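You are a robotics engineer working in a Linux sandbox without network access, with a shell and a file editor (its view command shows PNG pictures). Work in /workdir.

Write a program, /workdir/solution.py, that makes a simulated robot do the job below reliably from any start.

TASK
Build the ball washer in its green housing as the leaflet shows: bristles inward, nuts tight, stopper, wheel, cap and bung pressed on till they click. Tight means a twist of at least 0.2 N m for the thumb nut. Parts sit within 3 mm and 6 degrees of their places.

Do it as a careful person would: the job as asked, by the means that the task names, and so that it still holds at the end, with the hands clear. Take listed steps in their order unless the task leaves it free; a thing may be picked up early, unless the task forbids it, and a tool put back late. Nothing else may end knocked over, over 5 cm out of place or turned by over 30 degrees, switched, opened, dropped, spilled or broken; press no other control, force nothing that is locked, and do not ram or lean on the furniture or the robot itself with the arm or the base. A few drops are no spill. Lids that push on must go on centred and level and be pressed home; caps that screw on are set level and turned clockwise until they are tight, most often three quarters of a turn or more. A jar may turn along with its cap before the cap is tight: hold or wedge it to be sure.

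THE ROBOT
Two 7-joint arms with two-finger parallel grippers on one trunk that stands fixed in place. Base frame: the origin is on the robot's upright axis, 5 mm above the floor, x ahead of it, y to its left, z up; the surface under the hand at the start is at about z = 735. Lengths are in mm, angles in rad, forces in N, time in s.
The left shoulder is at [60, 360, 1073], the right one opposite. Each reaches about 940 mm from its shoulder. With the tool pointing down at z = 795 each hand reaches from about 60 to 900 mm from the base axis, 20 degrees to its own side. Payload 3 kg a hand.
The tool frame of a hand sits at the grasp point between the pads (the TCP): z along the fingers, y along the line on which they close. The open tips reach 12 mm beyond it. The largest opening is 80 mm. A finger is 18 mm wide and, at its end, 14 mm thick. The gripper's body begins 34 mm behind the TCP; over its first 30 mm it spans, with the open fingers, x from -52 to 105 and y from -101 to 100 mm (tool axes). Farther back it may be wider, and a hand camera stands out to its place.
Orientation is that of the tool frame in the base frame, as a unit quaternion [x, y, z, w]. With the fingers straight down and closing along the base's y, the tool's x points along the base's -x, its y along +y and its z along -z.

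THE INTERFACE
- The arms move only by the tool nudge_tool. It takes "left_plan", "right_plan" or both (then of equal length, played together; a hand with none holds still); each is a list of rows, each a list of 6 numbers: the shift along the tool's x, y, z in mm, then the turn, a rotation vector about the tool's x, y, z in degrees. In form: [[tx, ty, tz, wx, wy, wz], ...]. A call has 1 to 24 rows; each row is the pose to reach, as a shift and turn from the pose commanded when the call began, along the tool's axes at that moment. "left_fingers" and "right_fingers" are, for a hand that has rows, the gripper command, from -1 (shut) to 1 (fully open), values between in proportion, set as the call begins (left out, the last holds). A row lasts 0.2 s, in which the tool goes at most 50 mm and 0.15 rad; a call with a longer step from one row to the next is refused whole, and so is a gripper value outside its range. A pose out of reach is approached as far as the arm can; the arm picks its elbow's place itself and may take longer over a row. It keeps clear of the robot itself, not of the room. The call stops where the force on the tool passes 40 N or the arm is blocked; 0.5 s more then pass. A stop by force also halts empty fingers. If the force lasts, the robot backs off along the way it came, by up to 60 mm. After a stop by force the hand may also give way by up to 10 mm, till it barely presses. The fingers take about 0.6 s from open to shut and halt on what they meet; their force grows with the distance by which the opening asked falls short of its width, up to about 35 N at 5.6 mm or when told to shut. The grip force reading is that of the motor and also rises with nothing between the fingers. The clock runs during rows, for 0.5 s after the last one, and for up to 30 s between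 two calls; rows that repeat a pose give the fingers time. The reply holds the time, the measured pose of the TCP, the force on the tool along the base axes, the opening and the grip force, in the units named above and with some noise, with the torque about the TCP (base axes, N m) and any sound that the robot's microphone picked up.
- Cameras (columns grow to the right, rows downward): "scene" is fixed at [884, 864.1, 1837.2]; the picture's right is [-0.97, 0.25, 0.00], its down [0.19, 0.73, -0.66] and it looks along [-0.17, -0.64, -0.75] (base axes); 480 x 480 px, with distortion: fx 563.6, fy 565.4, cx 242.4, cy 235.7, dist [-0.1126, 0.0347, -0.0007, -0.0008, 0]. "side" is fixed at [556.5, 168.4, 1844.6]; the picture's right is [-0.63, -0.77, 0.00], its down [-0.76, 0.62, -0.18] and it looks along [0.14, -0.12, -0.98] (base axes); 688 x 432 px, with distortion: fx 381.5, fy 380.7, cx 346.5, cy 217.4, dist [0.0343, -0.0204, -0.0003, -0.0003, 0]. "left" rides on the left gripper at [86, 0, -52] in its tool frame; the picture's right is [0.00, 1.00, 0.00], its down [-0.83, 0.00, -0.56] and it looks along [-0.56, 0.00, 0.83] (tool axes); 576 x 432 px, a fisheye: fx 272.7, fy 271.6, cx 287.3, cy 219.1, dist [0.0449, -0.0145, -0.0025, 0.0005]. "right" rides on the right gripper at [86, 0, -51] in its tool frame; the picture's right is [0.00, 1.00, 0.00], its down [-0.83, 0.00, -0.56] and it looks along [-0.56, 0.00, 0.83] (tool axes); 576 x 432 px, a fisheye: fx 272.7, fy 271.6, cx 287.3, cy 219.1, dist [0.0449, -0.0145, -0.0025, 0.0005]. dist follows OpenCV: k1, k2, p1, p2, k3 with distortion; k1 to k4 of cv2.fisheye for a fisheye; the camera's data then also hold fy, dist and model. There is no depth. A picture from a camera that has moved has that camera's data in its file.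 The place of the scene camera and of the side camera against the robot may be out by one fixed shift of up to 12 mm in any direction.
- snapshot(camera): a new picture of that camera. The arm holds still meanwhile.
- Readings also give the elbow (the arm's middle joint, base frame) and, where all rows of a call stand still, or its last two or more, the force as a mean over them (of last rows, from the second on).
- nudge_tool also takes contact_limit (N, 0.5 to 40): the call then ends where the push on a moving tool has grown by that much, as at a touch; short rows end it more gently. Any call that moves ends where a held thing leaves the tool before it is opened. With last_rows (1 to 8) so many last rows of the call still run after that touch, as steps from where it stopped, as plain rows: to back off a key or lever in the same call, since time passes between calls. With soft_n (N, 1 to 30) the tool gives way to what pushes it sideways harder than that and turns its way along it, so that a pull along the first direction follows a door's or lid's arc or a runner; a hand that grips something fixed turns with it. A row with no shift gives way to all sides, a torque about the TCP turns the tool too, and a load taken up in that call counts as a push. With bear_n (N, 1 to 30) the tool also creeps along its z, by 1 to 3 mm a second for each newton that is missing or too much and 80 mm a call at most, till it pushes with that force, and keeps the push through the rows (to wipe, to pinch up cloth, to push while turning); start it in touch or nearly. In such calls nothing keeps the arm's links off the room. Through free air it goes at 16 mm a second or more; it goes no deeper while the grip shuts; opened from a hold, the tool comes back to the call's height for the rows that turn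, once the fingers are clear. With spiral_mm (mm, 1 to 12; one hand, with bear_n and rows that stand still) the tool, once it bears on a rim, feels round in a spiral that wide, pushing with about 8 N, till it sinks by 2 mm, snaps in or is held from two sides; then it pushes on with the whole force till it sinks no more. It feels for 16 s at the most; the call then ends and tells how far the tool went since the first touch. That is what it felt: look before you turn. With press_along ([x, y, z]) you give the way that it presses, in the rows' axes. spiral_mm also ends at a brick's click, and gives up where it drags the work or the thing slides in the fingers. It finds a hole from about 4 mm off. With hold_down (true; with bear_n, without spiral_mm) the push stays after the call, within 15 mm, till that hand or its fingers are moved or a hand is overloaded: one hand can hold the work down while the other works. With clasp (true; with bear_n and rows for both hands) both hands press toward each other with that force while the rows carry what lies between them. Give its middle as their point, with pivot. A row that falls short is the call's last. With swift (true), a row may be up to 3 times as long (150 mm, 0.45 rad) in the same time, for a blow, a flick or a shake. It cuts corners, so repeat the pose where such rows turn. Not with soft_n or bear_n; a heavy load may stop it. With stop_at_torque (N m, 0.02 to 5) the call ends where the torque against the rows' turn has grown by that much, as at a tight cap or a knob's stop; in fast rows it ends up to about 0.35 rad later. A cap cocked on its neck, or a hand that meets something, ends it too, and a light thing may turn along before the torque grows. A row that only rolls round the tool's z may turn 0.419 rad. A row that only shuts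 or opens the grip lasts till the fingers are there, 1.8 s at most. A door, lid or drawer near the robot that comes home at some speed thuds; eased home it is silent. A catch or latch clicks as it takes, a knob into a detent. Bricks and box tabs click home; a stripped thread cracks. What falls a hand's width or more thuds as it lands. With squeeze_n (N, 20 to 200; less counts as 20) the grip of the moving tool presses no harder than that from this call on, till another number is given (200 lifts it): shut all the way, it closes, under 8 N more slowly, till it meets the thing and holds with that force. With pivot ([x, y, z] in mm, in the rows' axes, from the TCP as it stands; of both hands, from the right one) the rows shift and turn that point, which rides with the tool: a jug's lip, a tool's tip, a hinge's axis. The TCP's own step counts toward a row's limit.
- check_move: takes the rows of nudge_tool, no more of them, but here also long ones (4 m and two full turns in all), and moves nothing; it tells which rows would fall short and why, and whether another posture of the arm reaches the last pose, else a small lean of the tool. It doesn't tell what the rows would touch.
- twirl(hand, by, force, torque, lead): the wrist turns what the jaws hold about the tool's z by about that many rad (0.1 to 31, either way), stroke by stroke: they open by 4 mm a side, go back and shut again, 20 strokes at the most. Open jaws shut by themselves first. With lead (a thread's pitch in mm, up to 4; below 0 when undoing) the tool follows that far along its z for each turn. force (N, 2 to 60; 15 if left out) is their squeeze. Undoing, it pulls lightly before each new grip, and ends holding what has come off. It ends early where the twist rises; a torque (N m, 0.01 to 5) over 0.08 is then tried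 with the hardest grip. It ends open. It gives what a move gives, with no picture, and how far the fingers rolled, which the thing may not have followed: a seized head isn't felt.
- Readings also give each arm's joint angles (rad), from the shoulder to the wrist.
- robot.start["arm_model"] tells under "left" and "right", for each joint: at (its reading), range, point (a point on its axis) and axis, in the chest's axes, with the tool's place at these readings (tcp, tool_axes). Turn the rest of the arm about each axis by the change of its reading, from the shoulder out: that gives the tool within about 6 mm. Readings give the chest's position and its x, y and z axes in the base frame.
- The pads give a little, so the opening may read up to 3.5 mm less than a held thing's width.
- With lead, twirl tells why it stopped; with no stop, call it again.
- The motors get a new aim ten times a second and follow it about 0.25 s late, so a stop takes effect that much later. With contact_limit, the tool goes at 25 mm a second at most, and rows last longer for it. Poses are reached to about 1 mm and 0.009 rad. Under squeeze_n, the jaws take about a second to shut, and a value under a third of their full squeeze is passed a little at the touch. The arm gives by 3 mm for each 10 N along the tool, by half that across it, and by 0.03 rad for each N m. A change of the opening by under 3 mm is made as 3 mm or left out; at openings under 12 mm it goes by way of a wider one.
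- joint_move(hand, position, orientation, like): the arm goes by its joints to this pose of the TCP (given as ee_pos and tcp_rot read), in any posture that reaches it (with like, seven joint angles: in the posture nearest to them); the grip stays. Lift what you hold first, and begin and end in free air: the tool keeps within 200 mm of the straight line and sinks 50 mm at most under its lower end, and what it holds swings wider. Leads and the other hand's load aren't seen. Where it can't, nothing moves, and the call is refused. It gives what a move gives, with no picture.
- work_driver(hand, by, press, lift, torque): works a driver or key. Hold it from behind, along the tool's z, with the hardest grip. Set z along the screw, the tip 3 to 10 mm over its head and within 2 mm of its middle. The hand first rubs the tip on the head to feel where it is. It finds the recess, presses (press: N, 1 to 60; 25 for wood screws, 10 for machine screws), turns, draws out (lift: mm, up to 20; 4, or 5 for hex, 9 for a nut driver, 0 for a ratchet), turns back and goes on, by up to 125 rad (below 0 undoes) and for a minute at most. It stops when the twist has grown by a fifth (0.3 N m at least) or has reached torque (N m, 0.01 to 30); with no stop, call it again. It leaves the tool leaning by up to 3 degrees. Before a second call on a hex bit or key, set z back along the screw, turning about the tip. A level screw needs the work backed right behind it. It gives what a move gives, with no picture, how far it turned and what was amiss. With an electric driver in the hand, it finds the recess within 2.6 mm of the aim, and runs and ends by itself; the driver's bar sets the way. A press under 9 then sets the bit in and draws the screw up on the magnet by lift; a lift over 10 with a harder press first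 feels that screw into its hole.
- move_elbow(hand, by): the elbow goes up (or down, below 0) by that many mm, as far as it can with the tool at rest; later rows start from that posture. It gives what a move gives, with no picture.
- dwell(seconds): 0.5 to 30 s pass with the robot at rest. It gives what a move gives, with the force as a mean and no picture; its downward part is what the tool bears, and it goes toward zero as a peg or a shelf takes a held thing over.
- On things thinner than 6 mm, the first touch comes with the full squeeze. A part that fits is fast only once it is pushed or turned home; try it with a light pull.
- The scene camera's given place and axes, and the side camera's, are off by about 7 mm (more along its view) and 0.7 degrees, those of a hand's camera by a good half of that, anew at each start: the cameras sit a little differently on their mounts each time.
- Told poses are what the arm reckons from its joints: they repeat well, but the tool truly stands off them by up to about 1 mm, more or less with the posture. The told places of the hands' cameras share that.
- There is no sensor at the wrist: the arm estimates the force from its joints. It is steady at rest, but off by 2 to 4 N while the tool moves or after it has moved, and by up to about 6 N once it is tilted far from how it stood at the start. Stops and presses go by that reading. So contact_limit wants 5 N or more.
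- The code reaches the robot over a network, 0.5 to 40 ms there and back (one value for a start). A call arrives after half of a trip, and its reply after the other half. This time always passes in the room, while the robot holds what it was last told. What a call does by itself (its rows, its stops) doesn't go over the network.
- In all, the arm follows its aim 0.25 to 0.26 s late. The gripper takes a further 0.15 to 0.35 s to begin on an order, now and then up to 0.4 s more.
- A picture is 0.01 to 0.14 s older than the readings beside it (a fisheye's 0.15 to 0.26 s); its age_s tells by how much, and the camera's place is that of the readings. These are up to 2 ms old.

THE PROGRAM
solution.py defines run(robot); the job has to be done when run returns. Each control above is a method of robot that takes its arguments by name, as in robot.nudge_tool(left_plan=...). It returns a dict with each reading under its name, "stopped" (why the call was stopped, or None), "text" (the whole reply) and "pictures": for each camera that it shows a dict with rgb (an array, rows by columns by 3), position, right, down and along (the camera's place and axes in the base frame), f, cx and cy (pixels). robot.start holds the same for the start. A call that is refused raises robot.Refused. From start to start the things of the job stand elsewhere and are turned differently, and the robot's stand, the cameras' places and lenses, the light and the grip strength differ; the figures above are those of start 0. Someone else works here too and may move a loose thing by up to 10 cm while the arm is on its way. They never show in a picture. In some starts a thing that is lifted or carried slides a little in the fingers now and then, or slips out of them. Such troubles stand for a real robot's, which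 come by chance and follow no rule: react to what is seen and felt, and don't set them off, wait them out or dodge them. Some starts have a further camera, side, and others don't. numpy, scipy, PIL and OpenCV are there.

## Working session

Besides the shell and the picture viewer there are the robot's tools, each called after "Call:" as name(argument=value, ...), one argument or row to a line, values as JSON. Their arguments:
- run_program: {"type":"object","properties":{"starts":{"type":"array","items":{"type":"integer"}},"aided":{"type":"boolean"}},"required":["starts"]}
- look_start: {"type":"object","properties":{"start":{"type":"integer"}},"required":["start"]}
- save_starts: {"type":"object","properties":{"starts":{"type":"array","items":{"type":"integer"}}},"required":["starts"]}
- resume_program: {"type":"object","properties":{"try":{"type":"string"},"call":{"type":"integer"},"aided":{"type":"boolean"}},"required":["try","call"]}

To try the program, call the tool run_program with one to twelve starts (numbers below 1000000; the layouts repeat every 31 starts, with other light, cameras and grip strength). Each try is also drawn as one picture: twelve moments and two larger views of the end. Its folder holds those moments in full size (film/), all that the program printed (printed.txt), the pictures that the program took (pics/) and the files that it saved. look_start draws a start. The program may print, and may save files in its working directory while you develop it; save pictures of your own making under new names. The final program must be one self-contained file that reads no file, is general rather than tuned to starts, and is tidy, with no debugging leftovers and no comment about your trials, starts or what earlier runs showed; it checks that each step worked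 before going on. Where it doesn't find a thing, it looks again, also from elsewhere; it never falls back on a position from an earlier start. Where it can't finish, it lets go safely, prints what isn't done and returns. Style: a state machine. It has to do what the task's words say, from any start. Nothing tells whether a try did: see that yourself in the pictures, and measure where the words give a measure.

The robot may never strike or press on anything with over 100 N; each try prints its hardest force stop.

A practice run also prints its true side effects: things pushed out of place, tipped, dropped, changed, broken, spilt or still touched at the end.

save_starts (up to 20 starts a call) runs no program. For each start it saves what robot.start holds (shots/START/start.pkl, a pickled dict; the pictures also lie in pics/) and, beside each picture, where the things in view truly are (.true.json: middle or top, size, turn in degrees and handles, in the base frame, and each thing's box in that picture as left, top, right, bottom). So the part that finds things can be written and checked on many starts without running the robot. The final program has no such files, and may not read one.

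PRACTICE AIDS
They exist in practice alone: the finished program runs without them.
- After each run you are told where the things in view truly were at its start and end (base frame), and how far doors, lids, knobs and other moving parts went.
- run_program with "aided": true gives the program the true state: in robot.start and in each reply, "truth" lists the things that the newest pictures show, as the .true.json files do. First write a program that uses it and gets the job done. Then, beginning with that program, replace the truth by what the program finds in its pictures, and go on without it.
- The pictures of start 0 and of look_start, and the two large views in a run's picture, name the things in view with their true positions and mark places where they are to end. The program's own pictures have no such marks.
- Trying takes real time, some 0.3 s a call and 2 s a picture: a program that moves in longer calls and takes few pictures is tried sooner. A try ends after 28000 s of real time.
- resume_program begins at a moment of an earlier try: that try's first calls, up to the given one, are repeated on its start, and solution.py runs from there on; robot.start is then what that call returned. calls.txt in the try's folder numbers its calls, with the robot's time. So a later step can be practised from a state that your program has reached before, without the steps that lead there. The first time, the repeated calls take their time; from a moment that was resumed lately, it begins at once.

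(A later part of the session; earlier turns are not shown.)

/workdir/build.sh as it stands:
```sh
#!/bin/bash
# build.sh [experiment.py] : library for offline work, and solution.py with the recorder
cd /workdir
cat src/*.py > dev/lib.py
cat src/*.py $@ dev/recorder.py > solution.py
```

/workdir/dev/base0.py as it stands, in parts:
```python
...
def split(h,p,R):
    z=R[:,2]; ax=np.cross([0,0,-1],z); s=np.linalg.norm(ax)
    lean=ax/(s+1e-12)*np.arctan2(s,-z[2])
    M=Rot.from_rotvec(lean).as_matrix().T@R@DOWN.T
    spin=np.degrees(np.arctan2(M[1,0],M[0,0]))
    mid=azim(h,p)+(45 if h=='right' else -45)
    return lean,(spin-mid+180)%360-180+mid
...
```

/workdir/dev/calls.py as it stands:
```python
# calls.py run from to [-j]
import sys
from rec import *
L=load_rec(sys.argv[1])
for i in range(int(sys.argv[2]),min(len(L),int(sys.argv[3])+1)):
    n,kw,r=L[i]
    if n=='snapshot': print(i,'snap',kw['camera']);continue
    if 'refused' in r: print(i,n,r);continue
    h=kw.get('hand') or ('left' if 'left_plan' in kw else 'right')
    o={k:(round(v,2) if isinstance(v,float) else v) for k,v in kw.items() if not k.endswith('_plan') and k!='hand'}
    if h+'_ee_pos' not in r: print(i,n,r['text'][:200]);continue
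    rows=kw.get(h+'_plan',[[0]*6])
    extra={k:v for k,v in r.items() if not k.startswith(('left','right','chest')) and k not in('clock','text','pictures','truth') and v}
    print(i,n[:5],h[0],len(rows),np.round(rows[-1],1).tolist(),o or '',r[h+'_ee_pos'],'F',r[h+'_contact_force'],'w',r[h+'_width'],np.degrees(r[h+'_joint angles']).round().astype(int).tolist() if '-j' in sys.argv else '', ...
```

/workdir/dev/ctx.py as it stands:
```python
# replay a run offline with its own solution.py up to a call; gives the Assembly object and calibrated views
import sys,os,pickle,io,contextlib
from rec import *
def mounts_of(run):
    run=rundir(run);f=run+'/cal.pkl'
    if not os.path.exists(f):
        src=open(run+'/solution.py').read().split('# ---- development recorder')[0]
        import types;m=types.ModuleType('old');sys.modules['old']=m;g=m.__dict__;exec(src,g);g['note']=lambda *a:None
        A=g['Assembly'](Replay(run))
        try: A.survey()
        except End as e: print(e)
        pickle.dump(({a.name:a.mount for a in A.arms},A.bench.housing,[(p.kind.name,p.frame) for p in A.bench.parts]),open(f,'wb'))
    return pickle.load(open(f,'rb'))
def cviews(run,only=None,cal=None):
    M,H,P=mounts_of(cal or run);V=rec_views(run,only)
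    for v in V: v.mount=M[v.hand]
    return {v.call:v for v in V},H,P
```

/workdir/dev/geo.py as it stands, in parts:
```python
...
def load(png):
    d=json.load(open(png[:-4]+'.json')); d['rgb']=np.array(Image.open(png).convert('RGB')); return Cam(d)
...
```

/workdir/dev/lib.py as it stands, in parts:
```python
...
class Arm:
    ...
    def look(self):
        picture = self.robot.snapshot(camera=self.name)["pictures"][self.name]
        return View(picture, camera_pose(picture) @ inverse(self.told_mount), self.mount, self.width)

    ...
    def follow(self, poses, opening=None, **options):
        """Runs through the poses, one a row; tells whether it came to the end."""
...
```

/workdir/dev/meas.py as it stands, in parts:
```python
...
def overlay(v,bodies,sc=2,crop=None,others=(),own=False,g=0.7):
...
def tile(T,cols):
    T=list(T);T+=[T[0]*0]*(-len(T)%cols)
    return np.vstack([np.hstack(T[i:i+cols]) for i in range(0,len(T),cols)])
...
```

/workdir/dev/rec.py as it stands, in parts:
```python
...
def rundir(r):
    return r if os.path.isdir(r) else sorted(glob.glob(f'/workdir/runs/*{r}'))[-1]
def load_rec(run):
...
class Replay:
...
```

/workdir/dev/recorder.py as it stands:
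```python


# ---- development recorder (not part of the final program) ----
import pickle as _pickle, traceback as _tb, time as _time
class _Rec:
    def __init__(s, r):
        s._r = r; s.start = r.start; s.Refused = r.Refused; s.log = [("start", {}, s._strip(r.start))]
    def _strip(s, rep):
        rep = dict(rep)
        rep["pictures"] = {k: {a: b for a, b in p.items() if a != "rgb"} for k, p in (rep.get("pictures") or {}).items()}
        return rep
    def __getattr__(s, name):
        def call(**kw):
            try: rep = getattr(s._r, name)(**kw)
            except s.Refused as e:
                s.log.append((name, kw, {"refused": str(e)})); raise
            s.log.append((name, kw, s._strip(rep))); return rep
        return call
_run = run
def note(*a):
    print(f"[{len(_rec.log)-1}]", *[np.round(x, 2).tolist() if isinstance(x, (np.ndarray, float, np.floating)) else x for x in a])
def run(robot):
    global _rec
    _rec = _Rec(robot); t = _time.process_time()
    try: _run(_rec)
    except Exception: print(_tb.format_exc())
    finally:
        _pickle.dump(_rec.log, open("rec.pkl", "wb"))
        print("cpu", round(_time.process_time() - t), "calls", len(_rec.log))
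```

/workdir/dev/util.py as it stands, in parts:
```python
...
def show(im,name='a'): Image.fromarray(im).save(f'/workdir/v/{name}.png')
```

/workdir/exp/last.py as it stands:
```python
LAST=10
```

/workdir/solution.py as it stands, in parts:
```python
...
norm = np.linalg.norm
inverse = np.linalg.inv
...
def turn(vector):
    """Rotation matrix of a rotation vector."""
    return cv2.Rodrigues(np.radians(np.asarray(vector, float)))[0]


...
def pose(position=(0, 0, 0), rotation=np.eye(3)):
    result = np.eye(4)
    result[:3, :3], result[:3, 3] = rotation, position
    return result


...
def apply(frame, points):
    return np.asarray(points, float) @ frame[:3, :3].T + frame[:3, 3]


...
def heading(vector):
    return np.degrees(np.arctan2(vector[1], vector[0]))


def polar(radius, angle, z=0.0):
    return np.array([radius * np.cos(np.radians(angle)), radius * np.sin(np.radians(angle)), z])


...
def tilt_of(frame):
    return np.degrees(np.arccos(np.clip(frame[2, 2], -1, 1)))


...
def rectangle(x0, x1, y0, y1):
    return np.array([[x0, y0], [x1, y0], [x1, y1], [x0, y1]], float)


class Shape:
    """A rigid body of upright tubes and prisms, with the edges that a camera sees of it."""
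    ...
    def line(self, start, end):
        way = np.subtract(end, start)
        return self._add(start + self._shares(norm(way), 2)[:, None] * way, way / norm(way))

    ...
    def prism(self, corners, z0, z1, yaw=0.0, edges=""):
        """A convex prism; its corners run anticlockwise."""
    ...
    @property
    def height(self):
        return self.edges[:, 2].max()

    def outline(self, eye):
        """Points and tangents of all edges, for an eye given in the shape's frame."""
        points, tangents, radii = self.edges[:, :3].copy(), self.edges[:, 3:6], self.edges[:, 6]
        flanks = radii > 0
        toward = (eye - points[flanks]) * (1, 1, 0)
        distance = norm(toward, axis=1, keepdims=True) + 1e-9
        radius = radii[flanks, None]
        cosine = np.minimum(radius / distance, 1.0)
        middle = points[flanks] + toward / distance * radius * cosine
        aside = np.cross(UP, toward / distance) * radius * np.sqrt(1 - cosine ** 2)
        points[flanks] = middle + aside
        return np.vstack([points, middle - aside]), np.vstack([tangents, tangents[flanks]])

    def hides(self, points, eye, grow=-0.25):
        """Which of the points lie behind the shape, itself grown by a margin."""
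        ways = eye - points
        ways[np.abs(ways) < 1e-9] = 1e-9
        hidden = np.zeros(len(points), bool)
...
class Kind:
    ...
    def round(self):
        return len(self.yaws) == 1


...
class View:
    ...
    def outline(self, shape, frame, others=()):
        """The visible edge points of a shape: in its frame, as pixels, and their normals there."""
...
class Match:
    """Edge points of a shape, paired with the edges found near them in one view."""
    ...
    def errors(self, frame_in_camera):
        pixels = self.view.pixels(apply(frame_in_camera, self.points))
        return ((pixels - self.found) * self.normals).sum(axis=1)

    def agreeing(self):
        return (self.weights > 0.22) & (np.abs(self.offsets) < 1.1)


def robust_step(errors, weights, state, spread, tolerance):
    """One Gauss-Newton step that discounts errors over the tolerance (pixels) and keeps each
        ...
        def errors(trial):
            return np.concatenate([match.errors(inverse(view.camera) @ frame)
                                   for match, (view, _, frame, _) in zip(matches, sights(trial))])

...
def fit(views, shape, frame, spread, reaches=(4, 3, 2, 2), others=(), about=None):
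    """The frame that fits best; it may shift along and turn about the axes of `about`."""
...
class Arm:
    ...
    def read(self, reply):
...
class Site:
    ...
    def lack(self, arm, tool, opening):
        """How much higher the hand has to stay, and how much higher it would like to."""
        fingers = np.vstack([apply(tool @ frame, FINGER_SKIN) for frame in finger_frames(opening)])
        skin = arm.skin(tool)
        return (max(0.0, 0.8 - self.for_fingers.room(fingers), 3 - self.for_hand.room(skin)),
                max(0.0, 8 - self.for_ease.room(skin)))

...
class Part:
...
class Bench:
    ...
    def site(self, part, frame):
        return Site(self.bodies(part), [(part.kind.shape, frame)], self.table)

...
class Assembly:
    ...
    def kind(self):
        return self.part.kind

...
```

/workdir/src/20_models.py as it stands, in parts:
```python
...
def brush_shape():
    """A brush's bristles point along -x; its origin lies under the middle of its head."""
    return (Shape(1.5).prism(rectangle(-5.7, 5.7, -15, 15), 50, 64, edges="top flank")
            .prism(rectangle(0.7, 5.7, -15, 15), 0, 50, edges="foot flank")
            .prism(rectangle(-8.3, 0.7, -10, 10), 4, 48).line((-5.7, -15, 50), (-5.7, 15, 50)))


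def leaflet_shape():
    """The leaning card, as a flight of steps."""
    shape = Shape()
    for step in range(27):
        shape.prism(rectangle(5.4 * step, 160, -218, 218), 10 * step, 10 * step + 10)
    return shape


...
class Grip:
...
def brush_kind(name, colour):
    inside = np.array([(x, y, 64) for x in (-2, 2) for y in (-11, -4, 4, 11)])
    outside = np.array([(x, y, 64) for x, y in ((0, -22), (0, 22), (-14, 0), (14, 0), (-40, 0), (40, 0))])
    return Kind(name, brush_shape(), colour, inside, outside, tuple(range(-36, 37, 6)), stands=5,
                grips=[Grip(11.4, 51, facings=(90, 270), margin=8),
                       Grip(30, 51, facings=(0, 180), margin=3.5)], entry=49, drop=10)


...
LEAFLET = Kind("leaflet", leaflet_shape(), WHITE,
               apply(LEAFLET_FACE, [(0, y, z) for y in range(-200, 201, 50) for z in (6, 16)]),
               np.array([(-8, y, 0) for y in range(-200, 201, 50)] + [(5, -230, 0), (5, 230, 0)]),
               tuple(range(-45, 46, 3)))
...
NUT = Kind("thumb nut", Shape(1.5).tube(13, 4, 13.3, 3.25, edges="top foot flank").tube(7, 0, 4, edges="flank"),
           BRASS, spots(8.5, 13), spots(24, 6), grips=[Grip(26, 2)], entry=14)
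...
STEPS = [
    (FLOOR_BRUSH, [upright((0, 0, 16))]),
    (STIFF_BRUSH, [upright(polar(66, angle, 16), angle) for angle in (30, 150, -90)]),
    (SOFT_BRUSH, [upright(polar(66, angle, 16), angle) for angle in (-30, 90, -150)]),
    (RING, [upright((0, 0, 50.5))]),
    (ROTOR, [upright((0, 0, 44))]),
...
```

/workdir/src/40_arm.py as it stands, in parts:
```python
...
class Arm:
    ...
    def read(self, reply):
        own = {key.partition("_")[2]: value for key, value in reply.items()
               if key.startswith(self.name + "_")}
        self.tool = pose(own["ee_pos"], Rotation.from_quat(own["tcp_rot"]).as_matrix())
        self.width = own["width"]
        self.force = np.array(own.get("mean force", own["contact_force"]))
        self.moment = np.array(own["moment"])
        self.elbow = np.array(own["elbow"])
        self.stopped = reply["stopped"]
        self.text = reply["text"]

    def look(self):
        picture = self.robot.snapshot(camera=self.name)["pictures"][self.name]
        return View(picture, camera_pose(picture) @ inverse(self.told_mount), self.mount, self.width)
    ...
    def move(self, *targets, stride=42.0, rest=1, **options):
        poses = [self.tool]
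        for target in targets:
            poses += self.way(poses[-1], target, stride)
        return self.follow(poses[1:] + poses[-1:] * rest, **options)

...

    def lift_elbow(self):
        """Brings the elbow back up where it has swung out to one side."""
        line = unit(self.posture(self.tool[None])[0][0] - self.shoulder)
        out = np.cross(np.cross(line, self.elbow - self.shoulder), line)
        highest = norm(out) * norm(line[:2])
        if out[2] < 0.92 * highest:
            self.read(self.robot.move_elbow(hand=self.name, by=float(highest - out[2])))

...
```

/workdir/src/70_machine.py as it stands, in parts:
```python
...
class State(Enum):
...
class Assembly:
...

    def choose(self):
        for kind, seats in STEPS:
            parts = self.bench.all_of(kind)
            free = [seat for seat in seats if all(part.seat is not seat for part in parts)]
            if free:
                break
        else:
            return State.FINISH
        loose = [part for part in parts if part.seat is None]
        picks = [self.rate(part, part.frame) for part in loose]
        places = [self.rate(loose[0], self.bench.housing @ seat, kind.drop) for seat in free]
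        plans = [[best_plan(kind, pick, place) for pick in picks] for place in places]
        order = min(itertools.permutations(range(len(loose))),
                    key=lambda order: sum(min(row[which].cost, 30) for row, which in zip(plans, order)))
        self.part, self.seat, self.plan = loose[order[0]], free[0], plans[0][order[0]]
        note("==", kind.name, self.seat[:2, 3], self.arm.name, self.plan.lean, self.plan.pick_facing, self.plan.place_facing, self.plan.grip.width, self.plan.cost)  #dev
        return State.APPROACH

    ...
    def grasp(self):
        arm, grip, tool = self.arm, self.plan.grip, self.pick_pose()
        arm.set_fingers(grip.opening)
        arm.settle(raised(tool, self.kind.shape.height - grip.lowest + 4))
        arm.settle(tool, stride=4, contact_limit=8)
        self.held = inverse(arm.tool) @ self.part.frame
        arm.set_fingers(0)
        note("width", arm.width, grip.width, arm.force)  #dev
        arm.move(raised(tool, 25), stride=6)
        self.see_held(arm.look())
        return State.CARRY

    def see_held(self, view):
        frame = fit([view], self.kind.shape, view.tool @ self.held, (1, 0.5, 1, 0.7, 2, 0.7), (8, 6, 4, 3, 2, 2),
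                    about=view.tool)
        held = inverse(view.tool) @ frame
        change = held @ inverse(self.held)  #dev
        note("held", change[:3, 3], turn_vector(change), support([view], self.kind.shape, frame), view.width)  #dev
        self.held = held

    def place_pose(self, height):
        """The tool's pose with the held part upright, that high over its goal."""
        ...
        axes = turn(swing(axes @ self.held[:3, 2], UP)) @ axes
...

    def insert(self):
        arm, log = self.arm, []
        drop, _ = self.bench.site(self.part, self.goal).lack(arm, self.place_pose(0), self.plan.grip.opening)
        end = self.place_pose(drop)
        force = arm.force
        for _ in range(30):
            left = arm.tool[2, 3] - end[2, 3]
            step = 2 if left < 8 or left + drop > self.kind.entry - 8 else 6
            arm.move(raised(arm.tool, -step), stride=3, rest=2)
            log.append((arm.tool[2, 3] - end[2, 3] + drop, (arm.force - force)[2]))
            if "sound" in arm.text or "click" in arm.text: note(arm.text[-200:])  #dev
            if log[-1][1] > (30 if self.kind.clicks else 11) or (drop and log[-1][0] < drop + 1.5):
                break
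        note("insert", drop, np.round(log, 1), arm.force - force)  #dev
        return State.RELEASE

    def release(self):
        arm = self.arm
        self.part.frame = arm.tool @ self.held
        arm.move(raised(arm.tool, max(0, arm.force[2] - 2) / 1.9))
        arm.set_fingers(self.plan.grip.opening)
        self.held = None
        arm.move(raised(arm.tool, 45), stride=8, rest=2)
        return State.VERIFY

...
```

View /workdir/v/a.png

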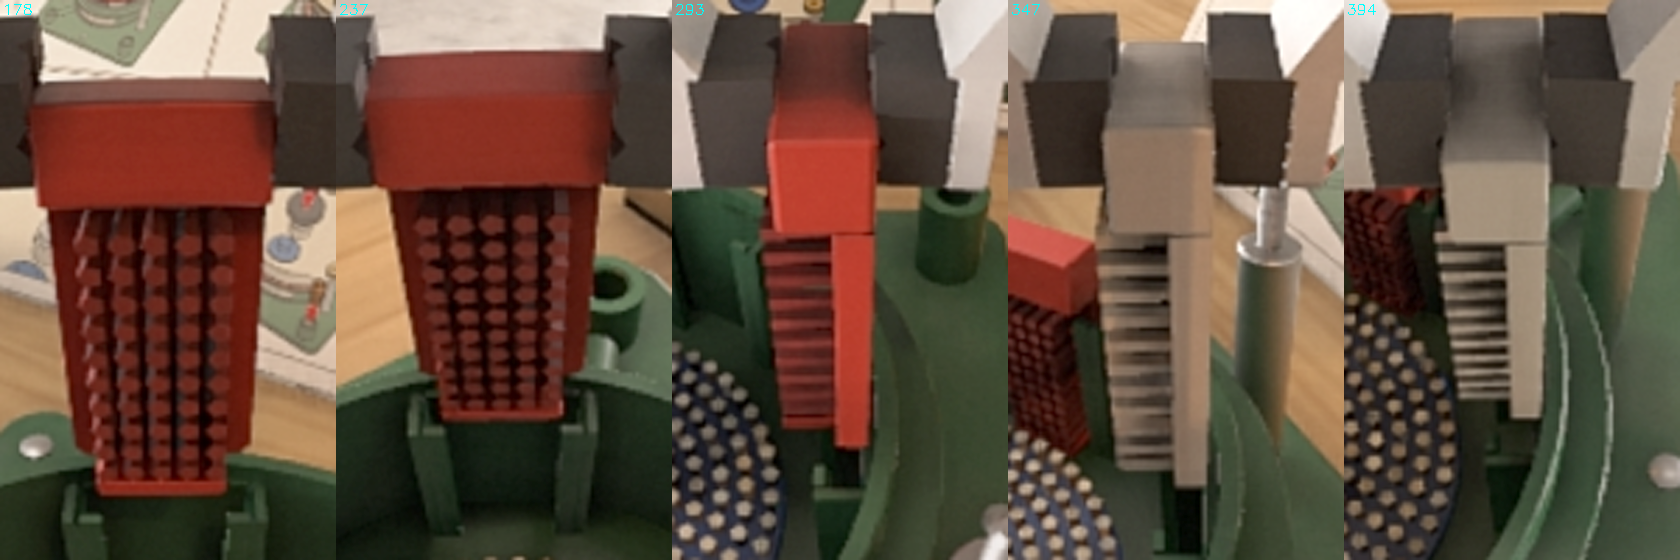

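```bash
cd /workdir/dev && cat >> ctx.py <<'E'
def replay(run,stop,hook=None,patch=None):
    """runs the try's own program offline up to a call; hook(A,args) is called at each note"""
    run=rundir(run);src=open(run+'/solution.py').read().split('# ---- development recorder')[0]
    import types;m=types.ModuleType('old');sys.modules['old']=m;g=m.__dict__;exec(src,g)
    R=Replay(run,stop);A=g['Assembly'](R);g['note']=lambda *a:hook(A,R.i,a) if hook else None
    try: A.run()
    except End as e: pass
    except Exception as e: print('ended',repr(e))
    return A
def states(run):
    run=rundir(run);f=run+'/states.pkl'
    if not os.path.exists(f):
        S=[]
        replay(run,10**9,lambda A,i,a:S.append(dict(call=i,tag=a[0],kind=A.part and A.kind.name,frame=A.part and A.part.frame,held=A.held,goal=A.goal)))
        pickle.dump(S,open(f,'wb'))
    return pickle.load(open(f,'rb'))
def multi_fit(make,par,inst,free,reaches,ps=3):
    """inst: list of dict(views,frame,spread,about,others)"""
    x=np.zeros(len(free)+6*len(inst));spread=np.r_[[ps]*len(free),np.concatenate([np.maximum(i['spread'],1e-3) for i in inst])];cache={}
    def unpack(x):
        key=tuple(x[:len(free)]);p=dict(par)
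        for k,d in zip(free,key): p[k]+=d
        if key not in cache: cache[key]=make(**p)
        F=[]
        for j,i in enumerate(inst):
            s=x[len(free)+6*j:][:6];ab=i.get('about',i['frame']);F.append(ab@pose(s[:3],turn(s[3:]))@inverse(ab)@i['frame'])
        return cache[key],F,p
    for reach in reaches:
        s,F,p=unpack(x);M=[];base=s
        for j,i in enumerate(inst):
            for v in i['views']: m=Match(v,s,F[j],i.get('others',()),reach);M.append((j,m,v.seen))
        def err(x):
            s,F,_=unpack(x);E=[]
            if len(s.edges)!=len(base.edges): s=base
            for j,m,seen in M:
                c=m.view.camera;m.points=s.outline((inverse(F[j])@c)[:3,3])[0][seen];E.append(m.errors(inverse(c)@F[j]))
            return np.concatenate(E)
        x=robust_step(err,np.concatenate([m.weights for _,m,_ in M]),x,spread,max(0.7,reach/3))
    s,F,p=unpack(x)
    print('support',[round(float(m.agreeing().mean()),2) for _,m,_ in M],'med',np.round(np.median(np.abs(err(x))),2))
    print({k:round(float(p[k]),2) for k in free})
    return s,F,p,x[len(free):].reshape(-1,6)
E
cat > t2.py <<'E'
from ctx import *
S=states('011_start2');V,H,P=cviews('011_start2',[s['call'] for s in S])
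def make(t,w,h,hz,pt,sw,sd,sz,s0):
    return (Shape(1.5).prism(rectangle(-t,t,-w,w),hz,h,edges="top flank")
      .prism(rectangle(t-pt,t,-w,w),0,hz,edges="foot flank")
      .prism(rectangle(t-sd,t-pt,-sw,sw),s0,sz,edges="foot")
      .prism(rectangle(t-sd,t-pt,-sw,sw),sz,hz-2).line((-t,-w,hz),(-t,w,hz)).line((-t,w,hz),(t,w,hz)).line((-t,-w,hz),(t,-w,hz)))
par=dict(t=6,w=15,h=64,hz=50,pt=5,sw=10.5,sd=14,sz=2,s0=0.0)
I=[]
for s in S:
    if s['tag']=='held' and s['kind'] in('stiff brush','soft brush') and s['call'] in (174,178,233,237,289,293,343,347,390,394,436,440):
        v=V[s['call']];h=s['held'].copy()
        I.append(dict(views=[v],frame=v.tool@h,about=v.tool,spread=(3,1,3,1,3,1)))
s,F,p,X=multi_fit(make,par,I,['t','hz','pt','sw','sd','s0'],(6,5,4,3,2,2,2))
for i,f in zip(I,F):
    v=i['views'][0];h=inverse(v.tool)@f;print(v.call,apply(h,(0,0,57)).round(1),h[:3,3].round(1),round(tilt_of(f),1),'r',norm((inverse(H)@f)[:2,3]).round(1),np.round(heading((inverse(H)@f)[:2,3]),1))
show(tile([overlay(i['views'][0],[(s,f)],2.2,400)[::-1,::-1][:,60:340] for i,f in list(zip(I,F))[1::2]],6))
E
python t2.py
```

```text
ended Trouble('the right hand met something')
support [0.82, 0.8, 0.8, 0.82, 0.86, 0.86, 0.83, 0.9, 0.91, 0.93, 0.76, 0.77] med 0.22
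{'t': 6.08, 'hz': 50.34, 'pt': 5.28, 'sw': 11.39, 'sd': 15.1, 's0': 1.29}
174 [-0.6 -0.  10.2] [14.6 -0.9 65.2] 1.7 r 65.1 30.3
178 [-0.5  0.  10.2] [14.8 -0.9 65.1] 0.5 r 65.6 29.5
233 [-2.7  0.   8.1] [-1.1 -1.5 65.1] 1.6 r 65.3 149.7
237 [-2.7  0.   8.1] [-2.4 -1.4 65.1] 0.6 r 65.6 150.4
289 [-2.1  0.4  7.5] [-2.8 -0.1 64.5] 0.7 r 65.0 -90.3
293 [-1.8  0.4  7.2] [-2.7 -0.1 64.2] 1.3 r 65.6 -88.7
343 [-1.4  0.3  8.7] [ 6.8 -0.5 65.1] 1.2 r 66.1 -26.7
347 [-1.5  0.2  8.8] [ 6.8 -0.6 65.2] 1.1 r 65.0 -26.3
390 [-2.6 -0.1  8.6] [-10.7  -1.1  65. ] 1.7 r 65.7 90.4
394 [-2.7 -0.1  8.9] [-10.8  -0.9  65.3] 1.1 r 65.8 91.5
436 [-2.1  0.   7.8] [-1.3 -0.6 64.8] 0.6 r 67.0 -149.9
440 [-1.1 -0.2  7.1] [-1.  -0.6 64.1] 0.2 r 66.8 -149.8
```

View /workdir/v/a.png

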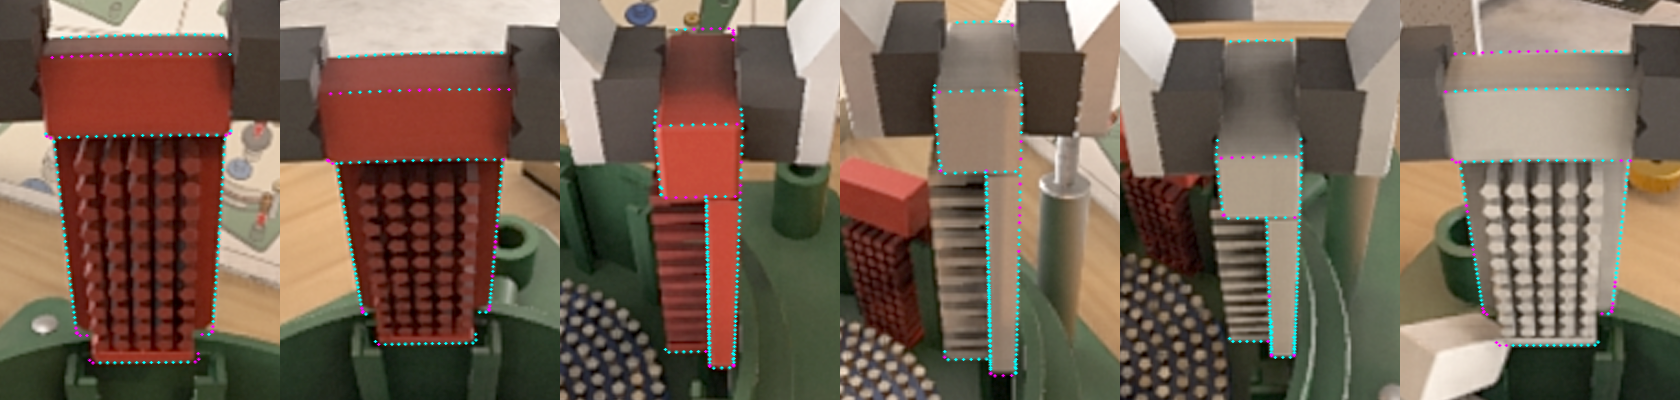

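```bash
cd /workdir/dev && cat > t2.py <<'E'
from ctx import *
S=states('011_start2');V,H,P=cviews('011_start2',[s['call'] for s in S]);L=load_rec('011_start2')
def make(t,w,h,hz,pt,sw,sd,sz,s0,z0,pw,pb):
    return (Shape(1.5).prism(rectangle(-t,t,-w,w),hz,h,edges="top flank")
      .prism(rectangle(pt,pb,-pw,pw),z0,hz,edges="foot flank")
      .prism(rectangle(sd,pt,-sw,sw),s0,sz,edges="foot")
      .prism(rectangle(sd,pt,-sw,sw),sz,hz-2).line((-t,-w,hz),(-t,w,hz)).line((-t,w,hz),(t,w,hz)).line((-t,-w,hz),(t,-w,hz)))
par=dict(t=5.9,w=14.7,h=64,hz=50,pt=1,sw=10.5,sd=-8,sz=3,s0=1.0,z0=0.3,pw=14.7,pb=5.8)
I=[]
for s in S:
    if s['kind'] not in('stiff brush','soft brush'): continue
    if s['tag']=='width': h0=s['held']
    if s['tag']=='held' and s['call'] in (174,178,233,237,289,293,343,347,390,394,436,440):
        v=V[s['call']];f=v.tool@h0
        tr=min((t for t in L[v.call][2]['truth'] if 'brush' in t['name']),key=lambda t:norm(t['centre']-apply(f,(-1,0,32))))
        print(v.call,'truth-grasp (part axes)',(apply(inverse(f),tr['centre'])-(-1,0,32)).round(1),tr['tilt'] if 'tilt' in tr else None,tr['foot_top_z'],round(f[2,3],1))
        I.append(dict(views=[v],frame=f,about=v.tool@pose((0,0,6)),spread=(.2,1,.1,1,1,1)))
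s,F,p,X=multi_fit(make,par,I,['t','w','h','hz','pt','sw','sd','s0','z0','pw','pb'],(6,5,4,3,2,2,2))
print(X.round(1))
E
python t2.py
```

```text
174 truth-grasp (part axes) [-0.1 -0.1  0.8] 1 [841.0, 905.0] 840.1
178 truth-grasp (part axes) [-0.4 -0.1  0.5] 0 [824.0, 888.0] 823.5
233 truth-grasp (part axes) [-0.4 -0.9  1.9] 0 [841.0, 906.0] 840.1
237 truth-grasp (part axes) [-0.2 -0.6  1.7] 0 [825.0, 889.0] 823.3
289 truth-grasp (part axes) [-0.4  1.3  1.2] 1 [839.0, 904.0] 838.8
293 truth-grasp (part axes) [-0.4  1.   1. ] 2 [821.0, 886.0] 821.0
343 truth-grasp (part axes) [0.  0.6 1.4] 1 [839.0, 904.0] 838.6
347 truth-grasp (part axes) [-0.7  0.5  1.3] 1 [823.0, 888.0] 822.7
390 truth-grasp (part axes) [0.3 0.  1.1] 2 [839.0, 904.0] 838.9
394 truth-grasp (part axes) [-0.1  0.1  0.6] 2 [822.0, 887.0] 821.4
436 truth-grasp (part axes) [-0.7 -0.5  1.4] 1 [841.0, 905.0] 839.6
440 truth-grasp (part axes) [-0.3 -1.   1. ] 0 [824.0, 888.0] 823.0
support [0.83, 0.78, 0.78, 0.8, 0.89, 0.87, 0.87, 0.93, 0.92, 0.93, 0.83, 0.79] med 0.23
{'t': 5.93, 'w': 14.43, 'h': 63.58, 'hz': 50.25, 'pt': 0.85, 'sw': 10.81, 'sd': -8.95, 's0': 2.48, 'z0': 2.46, 'pw': 14.67, 'pb': 6.0}
[[ 0.   0.1  0.   0.8  0.4 -0.1]
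 [ 0.   0.1  0.   0.8  0.6 -0.1]
 [-0.1  0.5 -0.   1.3  0.1 -0.2]
 [-0.   0.5 -0.   1.4  0.2 -0.2]
 [-0.1  0.5 -0.   0.6 -0.  -1.1]
 [-0.1  0.5 -0.   0.6 -0.  -1.1]
 [ 0.1  0.8  0.   0.6  0.3 -1.4]
 [ 0.1  0.7  0.   0.6  0.2 -1.3]
 [-0.1  0.1 -0.   0.7  0.1  0.1]
 [-0.   0.2 -0.   0.6  0.   0. ]
 [ 0.  -0.1  0.   0.4  0.7 -0.2]
 [ 0.  -0.2  0.   0.4  0.6 -0.3]]
```

```bash
cd /workdir/dev && python calls.py 011_start2 347 352; cd .. && cat > exp/e1.py <<'E'
LAST=0
def run(robot):
    arm=Arm(robot,"right")
    t0=arm.tool
    down=(-arm.tool[2,:3]).tolist()
    arm.follow([arm.tool]*4,bear_n=10,spiral_mm=4,press_along=down)
    note((arm.tool-t0)[:3,3],arm.force,arm.stopped); print([l for l in arm.text.split('\n') if not l.startswith(('left','right','chest'))])
    arm.look()
    arm.follow([arm.tool]*4)
    note((arm.tool-t0)[:3,3],arm.force,arm.stopped)
E
./build.sh exp/e1.py
```

```text
347 snap right
348 nudge r 3 [0.1, -0.7, 5.3, 0.1, -0.2, 0.4]  [803.8, -48.4, 881.1] F [1.5, -0.2, -0.1] w 11.2   
349 nudge r 3 [-0.0, 0.4, -0.5, -0.4, 0.2, 0.1]  [803.5, -48.1, 881.6] F [-0.3, -1.0, -0.3] w 11.2   
350 nudge r 3 [0.1, -0.0, 0.0, 0.5, 0.1, -0.0]  [803.5, -48.0, 881.6] F [-1.3, -0.1, 0.8] w 11.2   
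351 nudge r 3 [0.3, -0.0, 2.0, 0.0, 0.0, -0.0]  [803.5, -47.9, 879.4] F [-1.0, 1.0, 0.4] w 11.2   
352 nudge r 3 [0.3, -0.0, 2.0, 0.0, 0.0, -0.0]  [803.5, -47.8, 877.5] F [-0.6, 0.1, 0.3] w 11.2   
```

Call:
resume_program(
  try="011_start2",
  call=350,
)

```text
start 2: the program ran to its end; ended at 478 s after 4 calls; force stops 0; side effects: bw brush is still touched; picture: runs/012_start2/film.png
truly, at the start (base frame, mm): floor brush middle [629.0, 386.0, 764.0], turned -102.0 degrees; stiff brush middle [633.0, -200.0, 787.0], turned -94.0 degrees; soft brush middle [626.0, -294.0, 787.0], turned -94.0 degrees; stiff brush middle [629.0, -247.0, 787.0], turned -94.0 degrees; soft brush middle [623.0, -341.0, 787.0], turned -94.0 degrees; stiff brush middle [616.0, -435.0, 787.0], turned -94.0 degrees; soft brush middle [619.0, -388.0, 787.0], turned -94.0 degrees; rotor brush middle [730.0, -435.0, 794.0], turned -97.0 degrees; seal ring middle [769.0, -281.0, 754.0], turned -95.0 degrees; washer cover middle [828.0, 263.0, 771.0], turned -96.0 degrees; bearing bush middle [628.0, 168.0, 769.0], turned -86.0 degrees; towel post middle [672.0, 254.0, 805.0], turned -86.0 degrees; groove brush middle [677.0, 179.0, 794.0], turned -86.0 degrees; thumb nut middle [545.0, -52.0, 757.0], turned -105.0 degrees; thumb nut middle [528.0, -235.0, 757.0], turned -79.0 degrees; thumb nut middle [567.0, -326.0, 757.0], turned -86.0 degrees
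truly, at the end (base frame, mm): floor brush middle [749.0, -10.0, 780.0], turned 174.0 degrees; stiff brush middle [743.0, -74.0, 798.0], turned 174.0 degrees; soft brush middle [626.0, -294.0, 787.0], turned -94.0 degrees; stiff brush middle [807.0, 16.0, 798.0], turned -66.0 degrees; soft brush middle [801.0, -47.0, 798.0], turned -126.0 degrees; stiff brush middle [698.0, 26.0, 798.0], turned 55.0 degrees; soft brush middle [619.0, -388.0, 787.0], turned -95.0 degrees; rotor brush middle [730.0, -435.0, 794.0], turned -97.0 degrees; seal ring middle [769.0, -281.0, 754.0], turned -95.0 degrees; washer cover middle [828.0, 263.0, 771.0], turned -96.0 degrees; bearing bush middle [628.0, 168.0, 769.0], turned -86.0 degrees; towel post middle [672.0, 254.0, 805.0], turned -86.0 degrees; groove brush middle [677.0, 179.0, 794.0], turned -86.0 degrees; thumb nut middle [545.0, -52.0, 757.0], turned -105.0 degrees; thumb nut middle [528.0, -235.0, 757.0], turned -79.0 degrees; thumb nut middle [567.0, -326.0, 757.0], turned -86.0 degrees
[2] [-1.6, -1.7, -52.3] [-1.0, 0.74, 4.28] stopped in row 4 (right hand): it sank and bears again, or is held from two sides; the commanded pose is now the measured one
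['clock: 477.0', 'the right tool went since the first touch: [-2.1, -1.8, -45.6]', 'stopped in row 4 (right hand): it sank and bears again, or is held from two sides; the commanded pose is now the measured one']
[4] [-1.6, -1.5, -52.3] [-0.38, -1.01, 0.69] None
cpu 0 calls 5
```

```bash
cd /workdir && python - <<'E'
p='src/20_models.py';s=open(p).read()
a=s.index("    return (Shape(1.5).prism(rectangle(-5.7");b=s.index("def leaflet_shape")
s=s[:a]+'''    return (Shape(1.5).prism(rectangle(-5.9, 5.9, -14.7, 14.7), 50.2, 63.6, edges="top foot flank")
            .prism(rectangle(0.9, 6, -14.75, 14.75), 1, 50, edges="foot flank")
            .prism(rectangle(-8.2, 0.9, -10.8, 10.8), 1, 48, edges="foot"))


'''+s[b:]
s=s.replace("polar(66, angle, 16)","polar(63.6, angle, 16)")
s=s.replace("Grip(11.4, 51, facings=(90, 270), margin=8)","Grip(12, 51, facings=(90, 270), margin=8)")
s=s.replace("entry=49, drop=10","entry=47, drop=10")
open(p,'w').write(s)
p='src/70_machine.py';s=open(p).read()
a=s.index("    def insert(self):");b=s.index("    def release(self):")
s=s[:a]+'''    def height(self):
        return (self.arm.tool @ self.held - self.goal)[2, 3]

    def insert(self):
        arm = self.arm
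        drop, _ = self.bench.site(self.part, self.goal).lack(arm, self.place_pose(0), self.plan.grip.opening)
        arm.move(self.place_pose(drop if drop else -6), stride=2.5, contact_limit=7)
        note("insert", drop, self.height(), arm.force, arm.news)  #dev
        if self.height() > drop + 3:
            arm.look()  #dev
            arm.push(10, spiral_mm=4)
            note("spiral", self.height(), arm.force, arm.news)  #dev
        if self.kind.clicks:
            arm.push(30)
            note("press", self.height(), arm.force, arm.news)  #dev
        arm.look()  #dev
        if self.kind is NUT and STOP_AT_NUT: return State.DONE  #dev
        return State.RELEASE

'''+s[b:]
s=s.replace('''        frame = fit([view], self.kind.shape, view.tool @ self.held, (1, 0.5, 1, 0.7, 2, 0.7), (8, 6, 4, 3, 2, 2),
                    about=view.tool)''','''        frame = fit([view], self.kind.shape, view.tool @ self.taken, (0.3, 0.5, 0.15, 0.7, 2, 0.7), (8, 6, 4, 3, 2, 2),
                    about=view.tool)''')
s=s.replace("change = held @ inverse(self.held)","change = held @ inverse(self.taken)")
s=s.replace("self.held = inverse(arm.tool) @ self.part.frame","self.held = self.taken = inverse(arm.tool) @ self.part.frame")
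s=s.replace("    def choose(self):\n","    def choose(self):\n        keep(self)  #dev\n")
open(p,'w').write(s)
p='src/40_arm.py';s=open(p).read()
s=s.replace('''        self.text = reply["text"]
''','''        self.text = reply["text"]
        self.news = [line[:90] for line in self.text.split("\\n") if not line.startswith(("left", "right", "chest", "clock"))]  #dev
''')
s=s.replace('''    def lift_elbow(self):''','''    def push(self, force, rows=10, **options):
        """Presses straight down with a force."""
        self.follow([self.tool] * rows, bear_n=force, press_along=(-self.tool[2, :3]).tolist(), **options)

    def lift_elbow(self):''')
open(p,'w').write(s)
p='dev/recorder.py';s=open(p).read()
s=s.replace('''def run(robot):
    global _rec
    _rec = _Rec(robot); t = _time.process_time()
    try: _run(_rec)
''','''_kept = []
def _named(cls): return {k: v for k, v in globals().items() if isinstance(v, cls)}
def keep(A):
    shapes = {id(v): k for k, v in _named(Shape).items()}; shapes[id(LEAFLET.shape)] = "LEAFLET.shape"
    kinds = {id(v): k for k, v in _named(Kind).items()}
    _kept.append(dict(call=len(_rec.log) - 1, done=sum(p.seat is not None for p in A.bench.parts), mounts={a.name: a.mount.tolist() for a in A.arms},
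        fixtures={shapes[id(k)]: v.tolist() for k, v in A.bench.fixtures.items()},
        parts=[(kinds[id(p.kind)], p.frame.tolist(), None if p.seat is None else [s is p.seat for s in dict(STEPS)[p.kind]].index(True)) for p in A.bench.parts]))
def _resumed(A):
    for a in A.arms: a.mount = np.array(RESUME["mounts"][a.name])
    A.bench = Bench(np.array(RESUME["fixtures"]["HOUSING"]))
    A.bench.fixtures = {eval(k): np.array(v) for k, v in RESUME["fixtures"].items()}
    for k, f, n in RESUME["parts"]:
        seat = None if n is None else dict(STEPS)[eval(k)][n]
        A.bench.parts.append(Part(eval(k), np.array(f) if n is None else A.bench.housing @ seat, seat))
    return State.CHOOSE
def run(robot):
    global _rec
    _rec = _Rec(robot); t = _time.process_time()
    if "RESUME" in globals():
        _rec.start = robot.dwell(seconds=0.5); _rec.log[0] = ("start", {}, _rec._strip(_rec.start)); Assembly.survey = _resumed
    try: _run(_rec)
''')
s=s.replace('''        _pickle.dump(_rec.log, open("rec.pkl", "wb"))''','''        _pickle.dump(_rec.log, open("rec.pkl", "wb")); _pickle.dump(_kept, open("kept.pkl", "wb")); _pickle.dump(_states, open("states.pkl", "wb"))''')
s=s.replace('''def note(*a):
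''','''_states = []
def note(*a):
    import sys
    A = sys._getframe(1).f_locals.get("self")
    if isinstance(A, Assembly) and A.part:
        _states.append(dict(call=len(_rec.log) - 1, tag=a[0], kind=A.kind.name, frame=A.part.frame, held=A.held, goal=A.goal, tool=A.arm.tool))
''')
s=s.replace('''    print(f"[{len(_rec.log)-1}]", *[np.round(x, 2).tolist() if isinstance(x, (np.ndarray, float, np.floating)) else x for x in a])''','''    print(f"[{len(_rec.log)-1}]", *[np.round(x, 1 if np.ndim(x) else 2).tolist() if isinstance(x, (np.ndarray, float, np.floating)) else x for x in a], file=open("notes.txt", "a"), flush=True)''')
open(p,'w').write(s)
p='dev/ctx.py';s=open(p).read()
s=s.replace('''    if not os.path.exists(f):
        src=open(run+'/solution.py').read().split('# ---- development recorder')[0]
        import types;m=types.ModuleType('old');sys.modules['old']=m;g=m.__dict__;exec(src,g);g['note']''','''    if os.path.exists(run+'/kept.pkl'):
        k=pickle.load(open(run+'/kept.pkl','rb'))[0]
        return {h:np.array(m) for h,m in k['mounts'].items()},np.array(k['fixtures']['HOUSING']),[(p[0],np.array(p[1])) for p in k['parts']]
    if not os.path.exists(f):
        src=open(run+'/solution.py').read().split('# ---- development recorder')[0]
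        import types;m=types.ModuleType('old');sys.modules['old']=m;g=m.__dict__;exec(src,g);g['note']''',1)
open(p,'w').write(s)
E
cat > resume.sh <<'E'
#!/bin/bash
# resume.sh run done last [extra.py]: builds solution.py to go on from the moment that many parts were done; prints the call
cd /workdir
python - <<P
import pickle,glob
K=pickle.load(open(sorted(glob.glob('runs/*$1'))[-1]+'/kept.pkl','rb'))
k=[k for k in K if k['done']==$2][0]
open('exp/resume.py','w').write(f"RESUME={k!r}\nLAST=$3\nSTOP_AT_NUT=False\n");print('call',k['call'])
P
./build.sh exp/resume.py $4
E
chmod +x resume.sh; printf "LAST=11\nSTOP_AT_NUT=True\n" > exp/last.py && ./build.sh exp/last.py
```

```text
(no output)
```

Call:
run_program(
  starts=[2],
  aided=true,
)

```text
start 2: the program ran to its end; ended at 762 s after 545 calls; force stops 0; side effects: bw nut is still touched; picture: runs/013_start2/film.png
truly, at the start (base frame, mm): floor brush middle [629.0, 386.0, 764.0], turned -102.0 degrees; stiff brush middle [633.0, -200.0, 787.0], turned -94.0 degrees; soft brush middle [626.0, -294.0, 787.0], turned -94.0 degrees; stiff brush middle [629.0, -247.0, 787.0], turned -94.0 degrees; soft brush middle [623.0, -341.0, 787.0], turned -94.0 degrees; stiff brush middle [616.0, -435.0, 787.0], turned -94.0 degrees; soft brush middle [619.0, -388.0, 787.0], turned -94.0 degrees; rotor brush middle [730.0, -435.0, 794.0], turned -97.0 degrees; seal ring middle [769.0, -281.0, 754.0], turned -95.0 degrees; washer cover middle [828.0, 263.0, 771.0], turned -96.0 degrees; bearing bush middle [628.0, 168.0, 769.0], turned -86.0 degrees; towel post middle [672.0, 254.0, 805.0], turned -86.0 degrees; groove brush middle [677.0, 179.0, 794.0], turned -86.0 degrees; thumb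 nut middle [545.0, -52.0, 757.0], turned -105.0 degrees; thumb nut middle [528.0, -235.0, 757.0], turned -79.0 degrees; thumb nut middle [567.0, -326.0, 757.0], turned -86.0 degrees
truly, at the end (base frame, mm): floor brush middle [750.0, -10.0, 780.0], turned 177.0 degrees; stiff brush middle [743.0, -73.0, 798.0], turned 173.0 degrees; soft brush middle [756.0, 52.0, 798.0], turned -6.0 degrees; stiff brush middle [806.0, 16.0, 798.0], turned -65.0 degrees; soft brush middle [801.0, -47.0, 798.0], turned -126.0 degrees; stiff brush middle [698.0, 26.0, 798.0], turned 55.0 degrees; soft brush middle [692.0, -36.0, 798.0], turned 115.0 degrees; rotor brush middle [750.0, -10.0, 838.0], turned -65.0 degrees; seal ring middle [749.0, -10.0, 806.0], turned -65.0 degrees; washer cover middle [762.0, -12.0, 832.0], turned -96.0 degrees; bearing bush middle [628.0, 168.0, 769.0], turned -86.0 degrees; towel post middle [672.0, 254.0, 805.0], turned -86.0 degrees; groove brush middle [677.0, 179.0, 794.0], turned -86.0 degrees; thumb nut middle [545.0, -52.0, 757.0], turned -105.0 degrees; thumb nut middle [848.0, -20.0, 851.0], turned 103.0 degrees; thumb nut middle [567.0, -326.0, 757.0], turned -86.0 degrees
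cpu 28 calls 546
```

```bash
cd /workdir && grep -v "seen\|goal\|width" $(ls -d runs/* | tail -1)/notes.txt | cut -c1-250 | awk '!(/held/ && ++n%3!=0)'
```

```text
[27] housing [749.0, -10.7, 749.2] -5.6 0.81
[67] housing [749.0, -10.6, 749.4] -5.46 0.76
[88] missing []
[88] == floor brush [0.0, 0.0] left 0 135.0 54.47 25.6 0.31
[119] held [-0.0, -0.0, 0.0] [0.1, 0.3, 0.0] 0.69 24.8
[123] insert 0.0 -0.48 [0.5, -0.1, -0.8] ['stopped in row 22 (left hand): the force on the tool changed by as much as was asked; the ']
[128] verify [-1.0, -1.3, -4.2] 0.19 0.67
[128] == stiff brush [55.1, 31.8] right -15 175.82 204.47 30 1.42
[164] held [-0.0, -0.1, 0.1] [0.3, 0.4, -0.0] 0.75 29.2
[168] insert 0.0 -0.69 [-0.2, 1.3, -0.9] ['stopped in row 24 (right hand): the force on the tool changed by as much as was asked; the']
[173] verify [0.8, -0.1, -0.5] 0.34 0.68
[173] == stiff brush [-55.1, 31.8] right 0 175.82 324.47 30 0.22
[205] held [-0.1, -0.1, 0.1] [0.6, -0.2, 0.0] 0.73 29.3
[209] insert 0.0 0.74 [1.0, -1.0, 0.8] ['stopped in row 22 (right hand): the force on the tool changed by as much as was asked; the']
[214] verify [-0.1, -0.2, -0.4] 0.32 0.6
[214] == stiff brush [0.0, -63.6] right 0 265.82 174.47 12 0.2
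[245] held [-0.1, 0.3, -0.1] [0.3, -0.5, -0.6] 0.83 11.3
[249] insert 0.0 0.04 [0.4, -1.4, -0.4] ['stopped in row 23 (right hand): the force on the tool changed by as much as was asked; the']
[254] verify [1.0, -2.4, 2.2] 0.69 0.46
[254] == soft brush [55.1, -31.8] right -8 265.82 234.47 12 0.89
[284] held [0.0, 0.5, -0.0] [0.2, 0.2, -0.9] 0.72 11.2
[288] insert 0.0 1.05 [-0.6, -2.8, 0.7] ['stopped in row 23 (right hand): the force on the tool changed by as much as was asked; the']
[293] verify [0.3, -0.9, 0.9] 0.69 0.53
[293] == soft brush [0.0, 63.6] right 8 265.82 354.47 12 1.29
[323] held [-0.0, 0.7, -0.0] [0.6, -0.2, -0.6] 0.8 11.3
[327] insert 0.0 0.11 [1.0, 0.4, 0.1] ['stopped in row 23 (right hand): the force on the tool changed by as much as was asked; the']
[332] verify [3.0, -1.0, 0.4] 2.0 0.66
[332] == soft brush [-55.1, -31.8] right 0 175.82 24.47 30 0.36
[365] held [0.1, -0.1, 0.1] [0.1, 0.2, -0.2] 0.67 29.3
[369] insert 0.0 -0.17 [1.5, 1.8, 0.1] ['stopped in row 24 (right hand): the force on the tool changed by as much as was asked; the']
[374] verify [0.1, -0.6, -0.0] 0.48 0.54
[374] == seal ring [0.0, 0.0] right 0 232.5 264.47 8.1 1.06
[406] held [0.1, 0.6, 0.0] [-0.1, 0.3, 0.9] 0.51 7.0
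[410] insert 10.23 14.63 [-1.0, -1.8, -0.3] ['stopped in row 5 (right hand): the force on the tool changed by as much as was asked; the ']
[417] verify [-0.2, 0.1, 0.8] 0.48 0.77
[417] == rotor brush [0.0, 0.0] right 0 217.5 249.47 10 0.01
[444] held [0.1, 0.0, 0.0] [-0.3, -0.1, -0.0] 0.66 10.1
[452] insert 0.0 -0.59 [-0.3, 0.6, -0.9] ['stopped in row 11 (right hand): the force on the tool changed by as much as was asked; the']
[457] verify [0.4, 0.5, -0.9] 0.19 0.8
[457] == cover [0.0, 0.0] left 0 114.51 114.47 34 0.8
[488] held [-0.1, -0.4, -0.2] [0.2, -0.4, -0.7] 0.8 33.5
[496] insert 0.21 1.88 [1.7, 0.2, -1.9] ['stopped in row 10 (left hand): the force on the tool changed by as much as was asked; the ']
[501] verify [0.6, -0.0, 1.8] 0.24 0.83
[501] == thumb nut [98.9, 0.0] right 25 195.0 16.97 26 1.68
[534] held [-0.1, -0.3, 0.0] [0.0, 1.0, -0.0] 0.6 25.0
[542] insert 0.0 8.54 [0.7, 0.4, -2.3] ['stopped in row 5 (right hand): the force on the tool changed by as much as was asked; the ']
```

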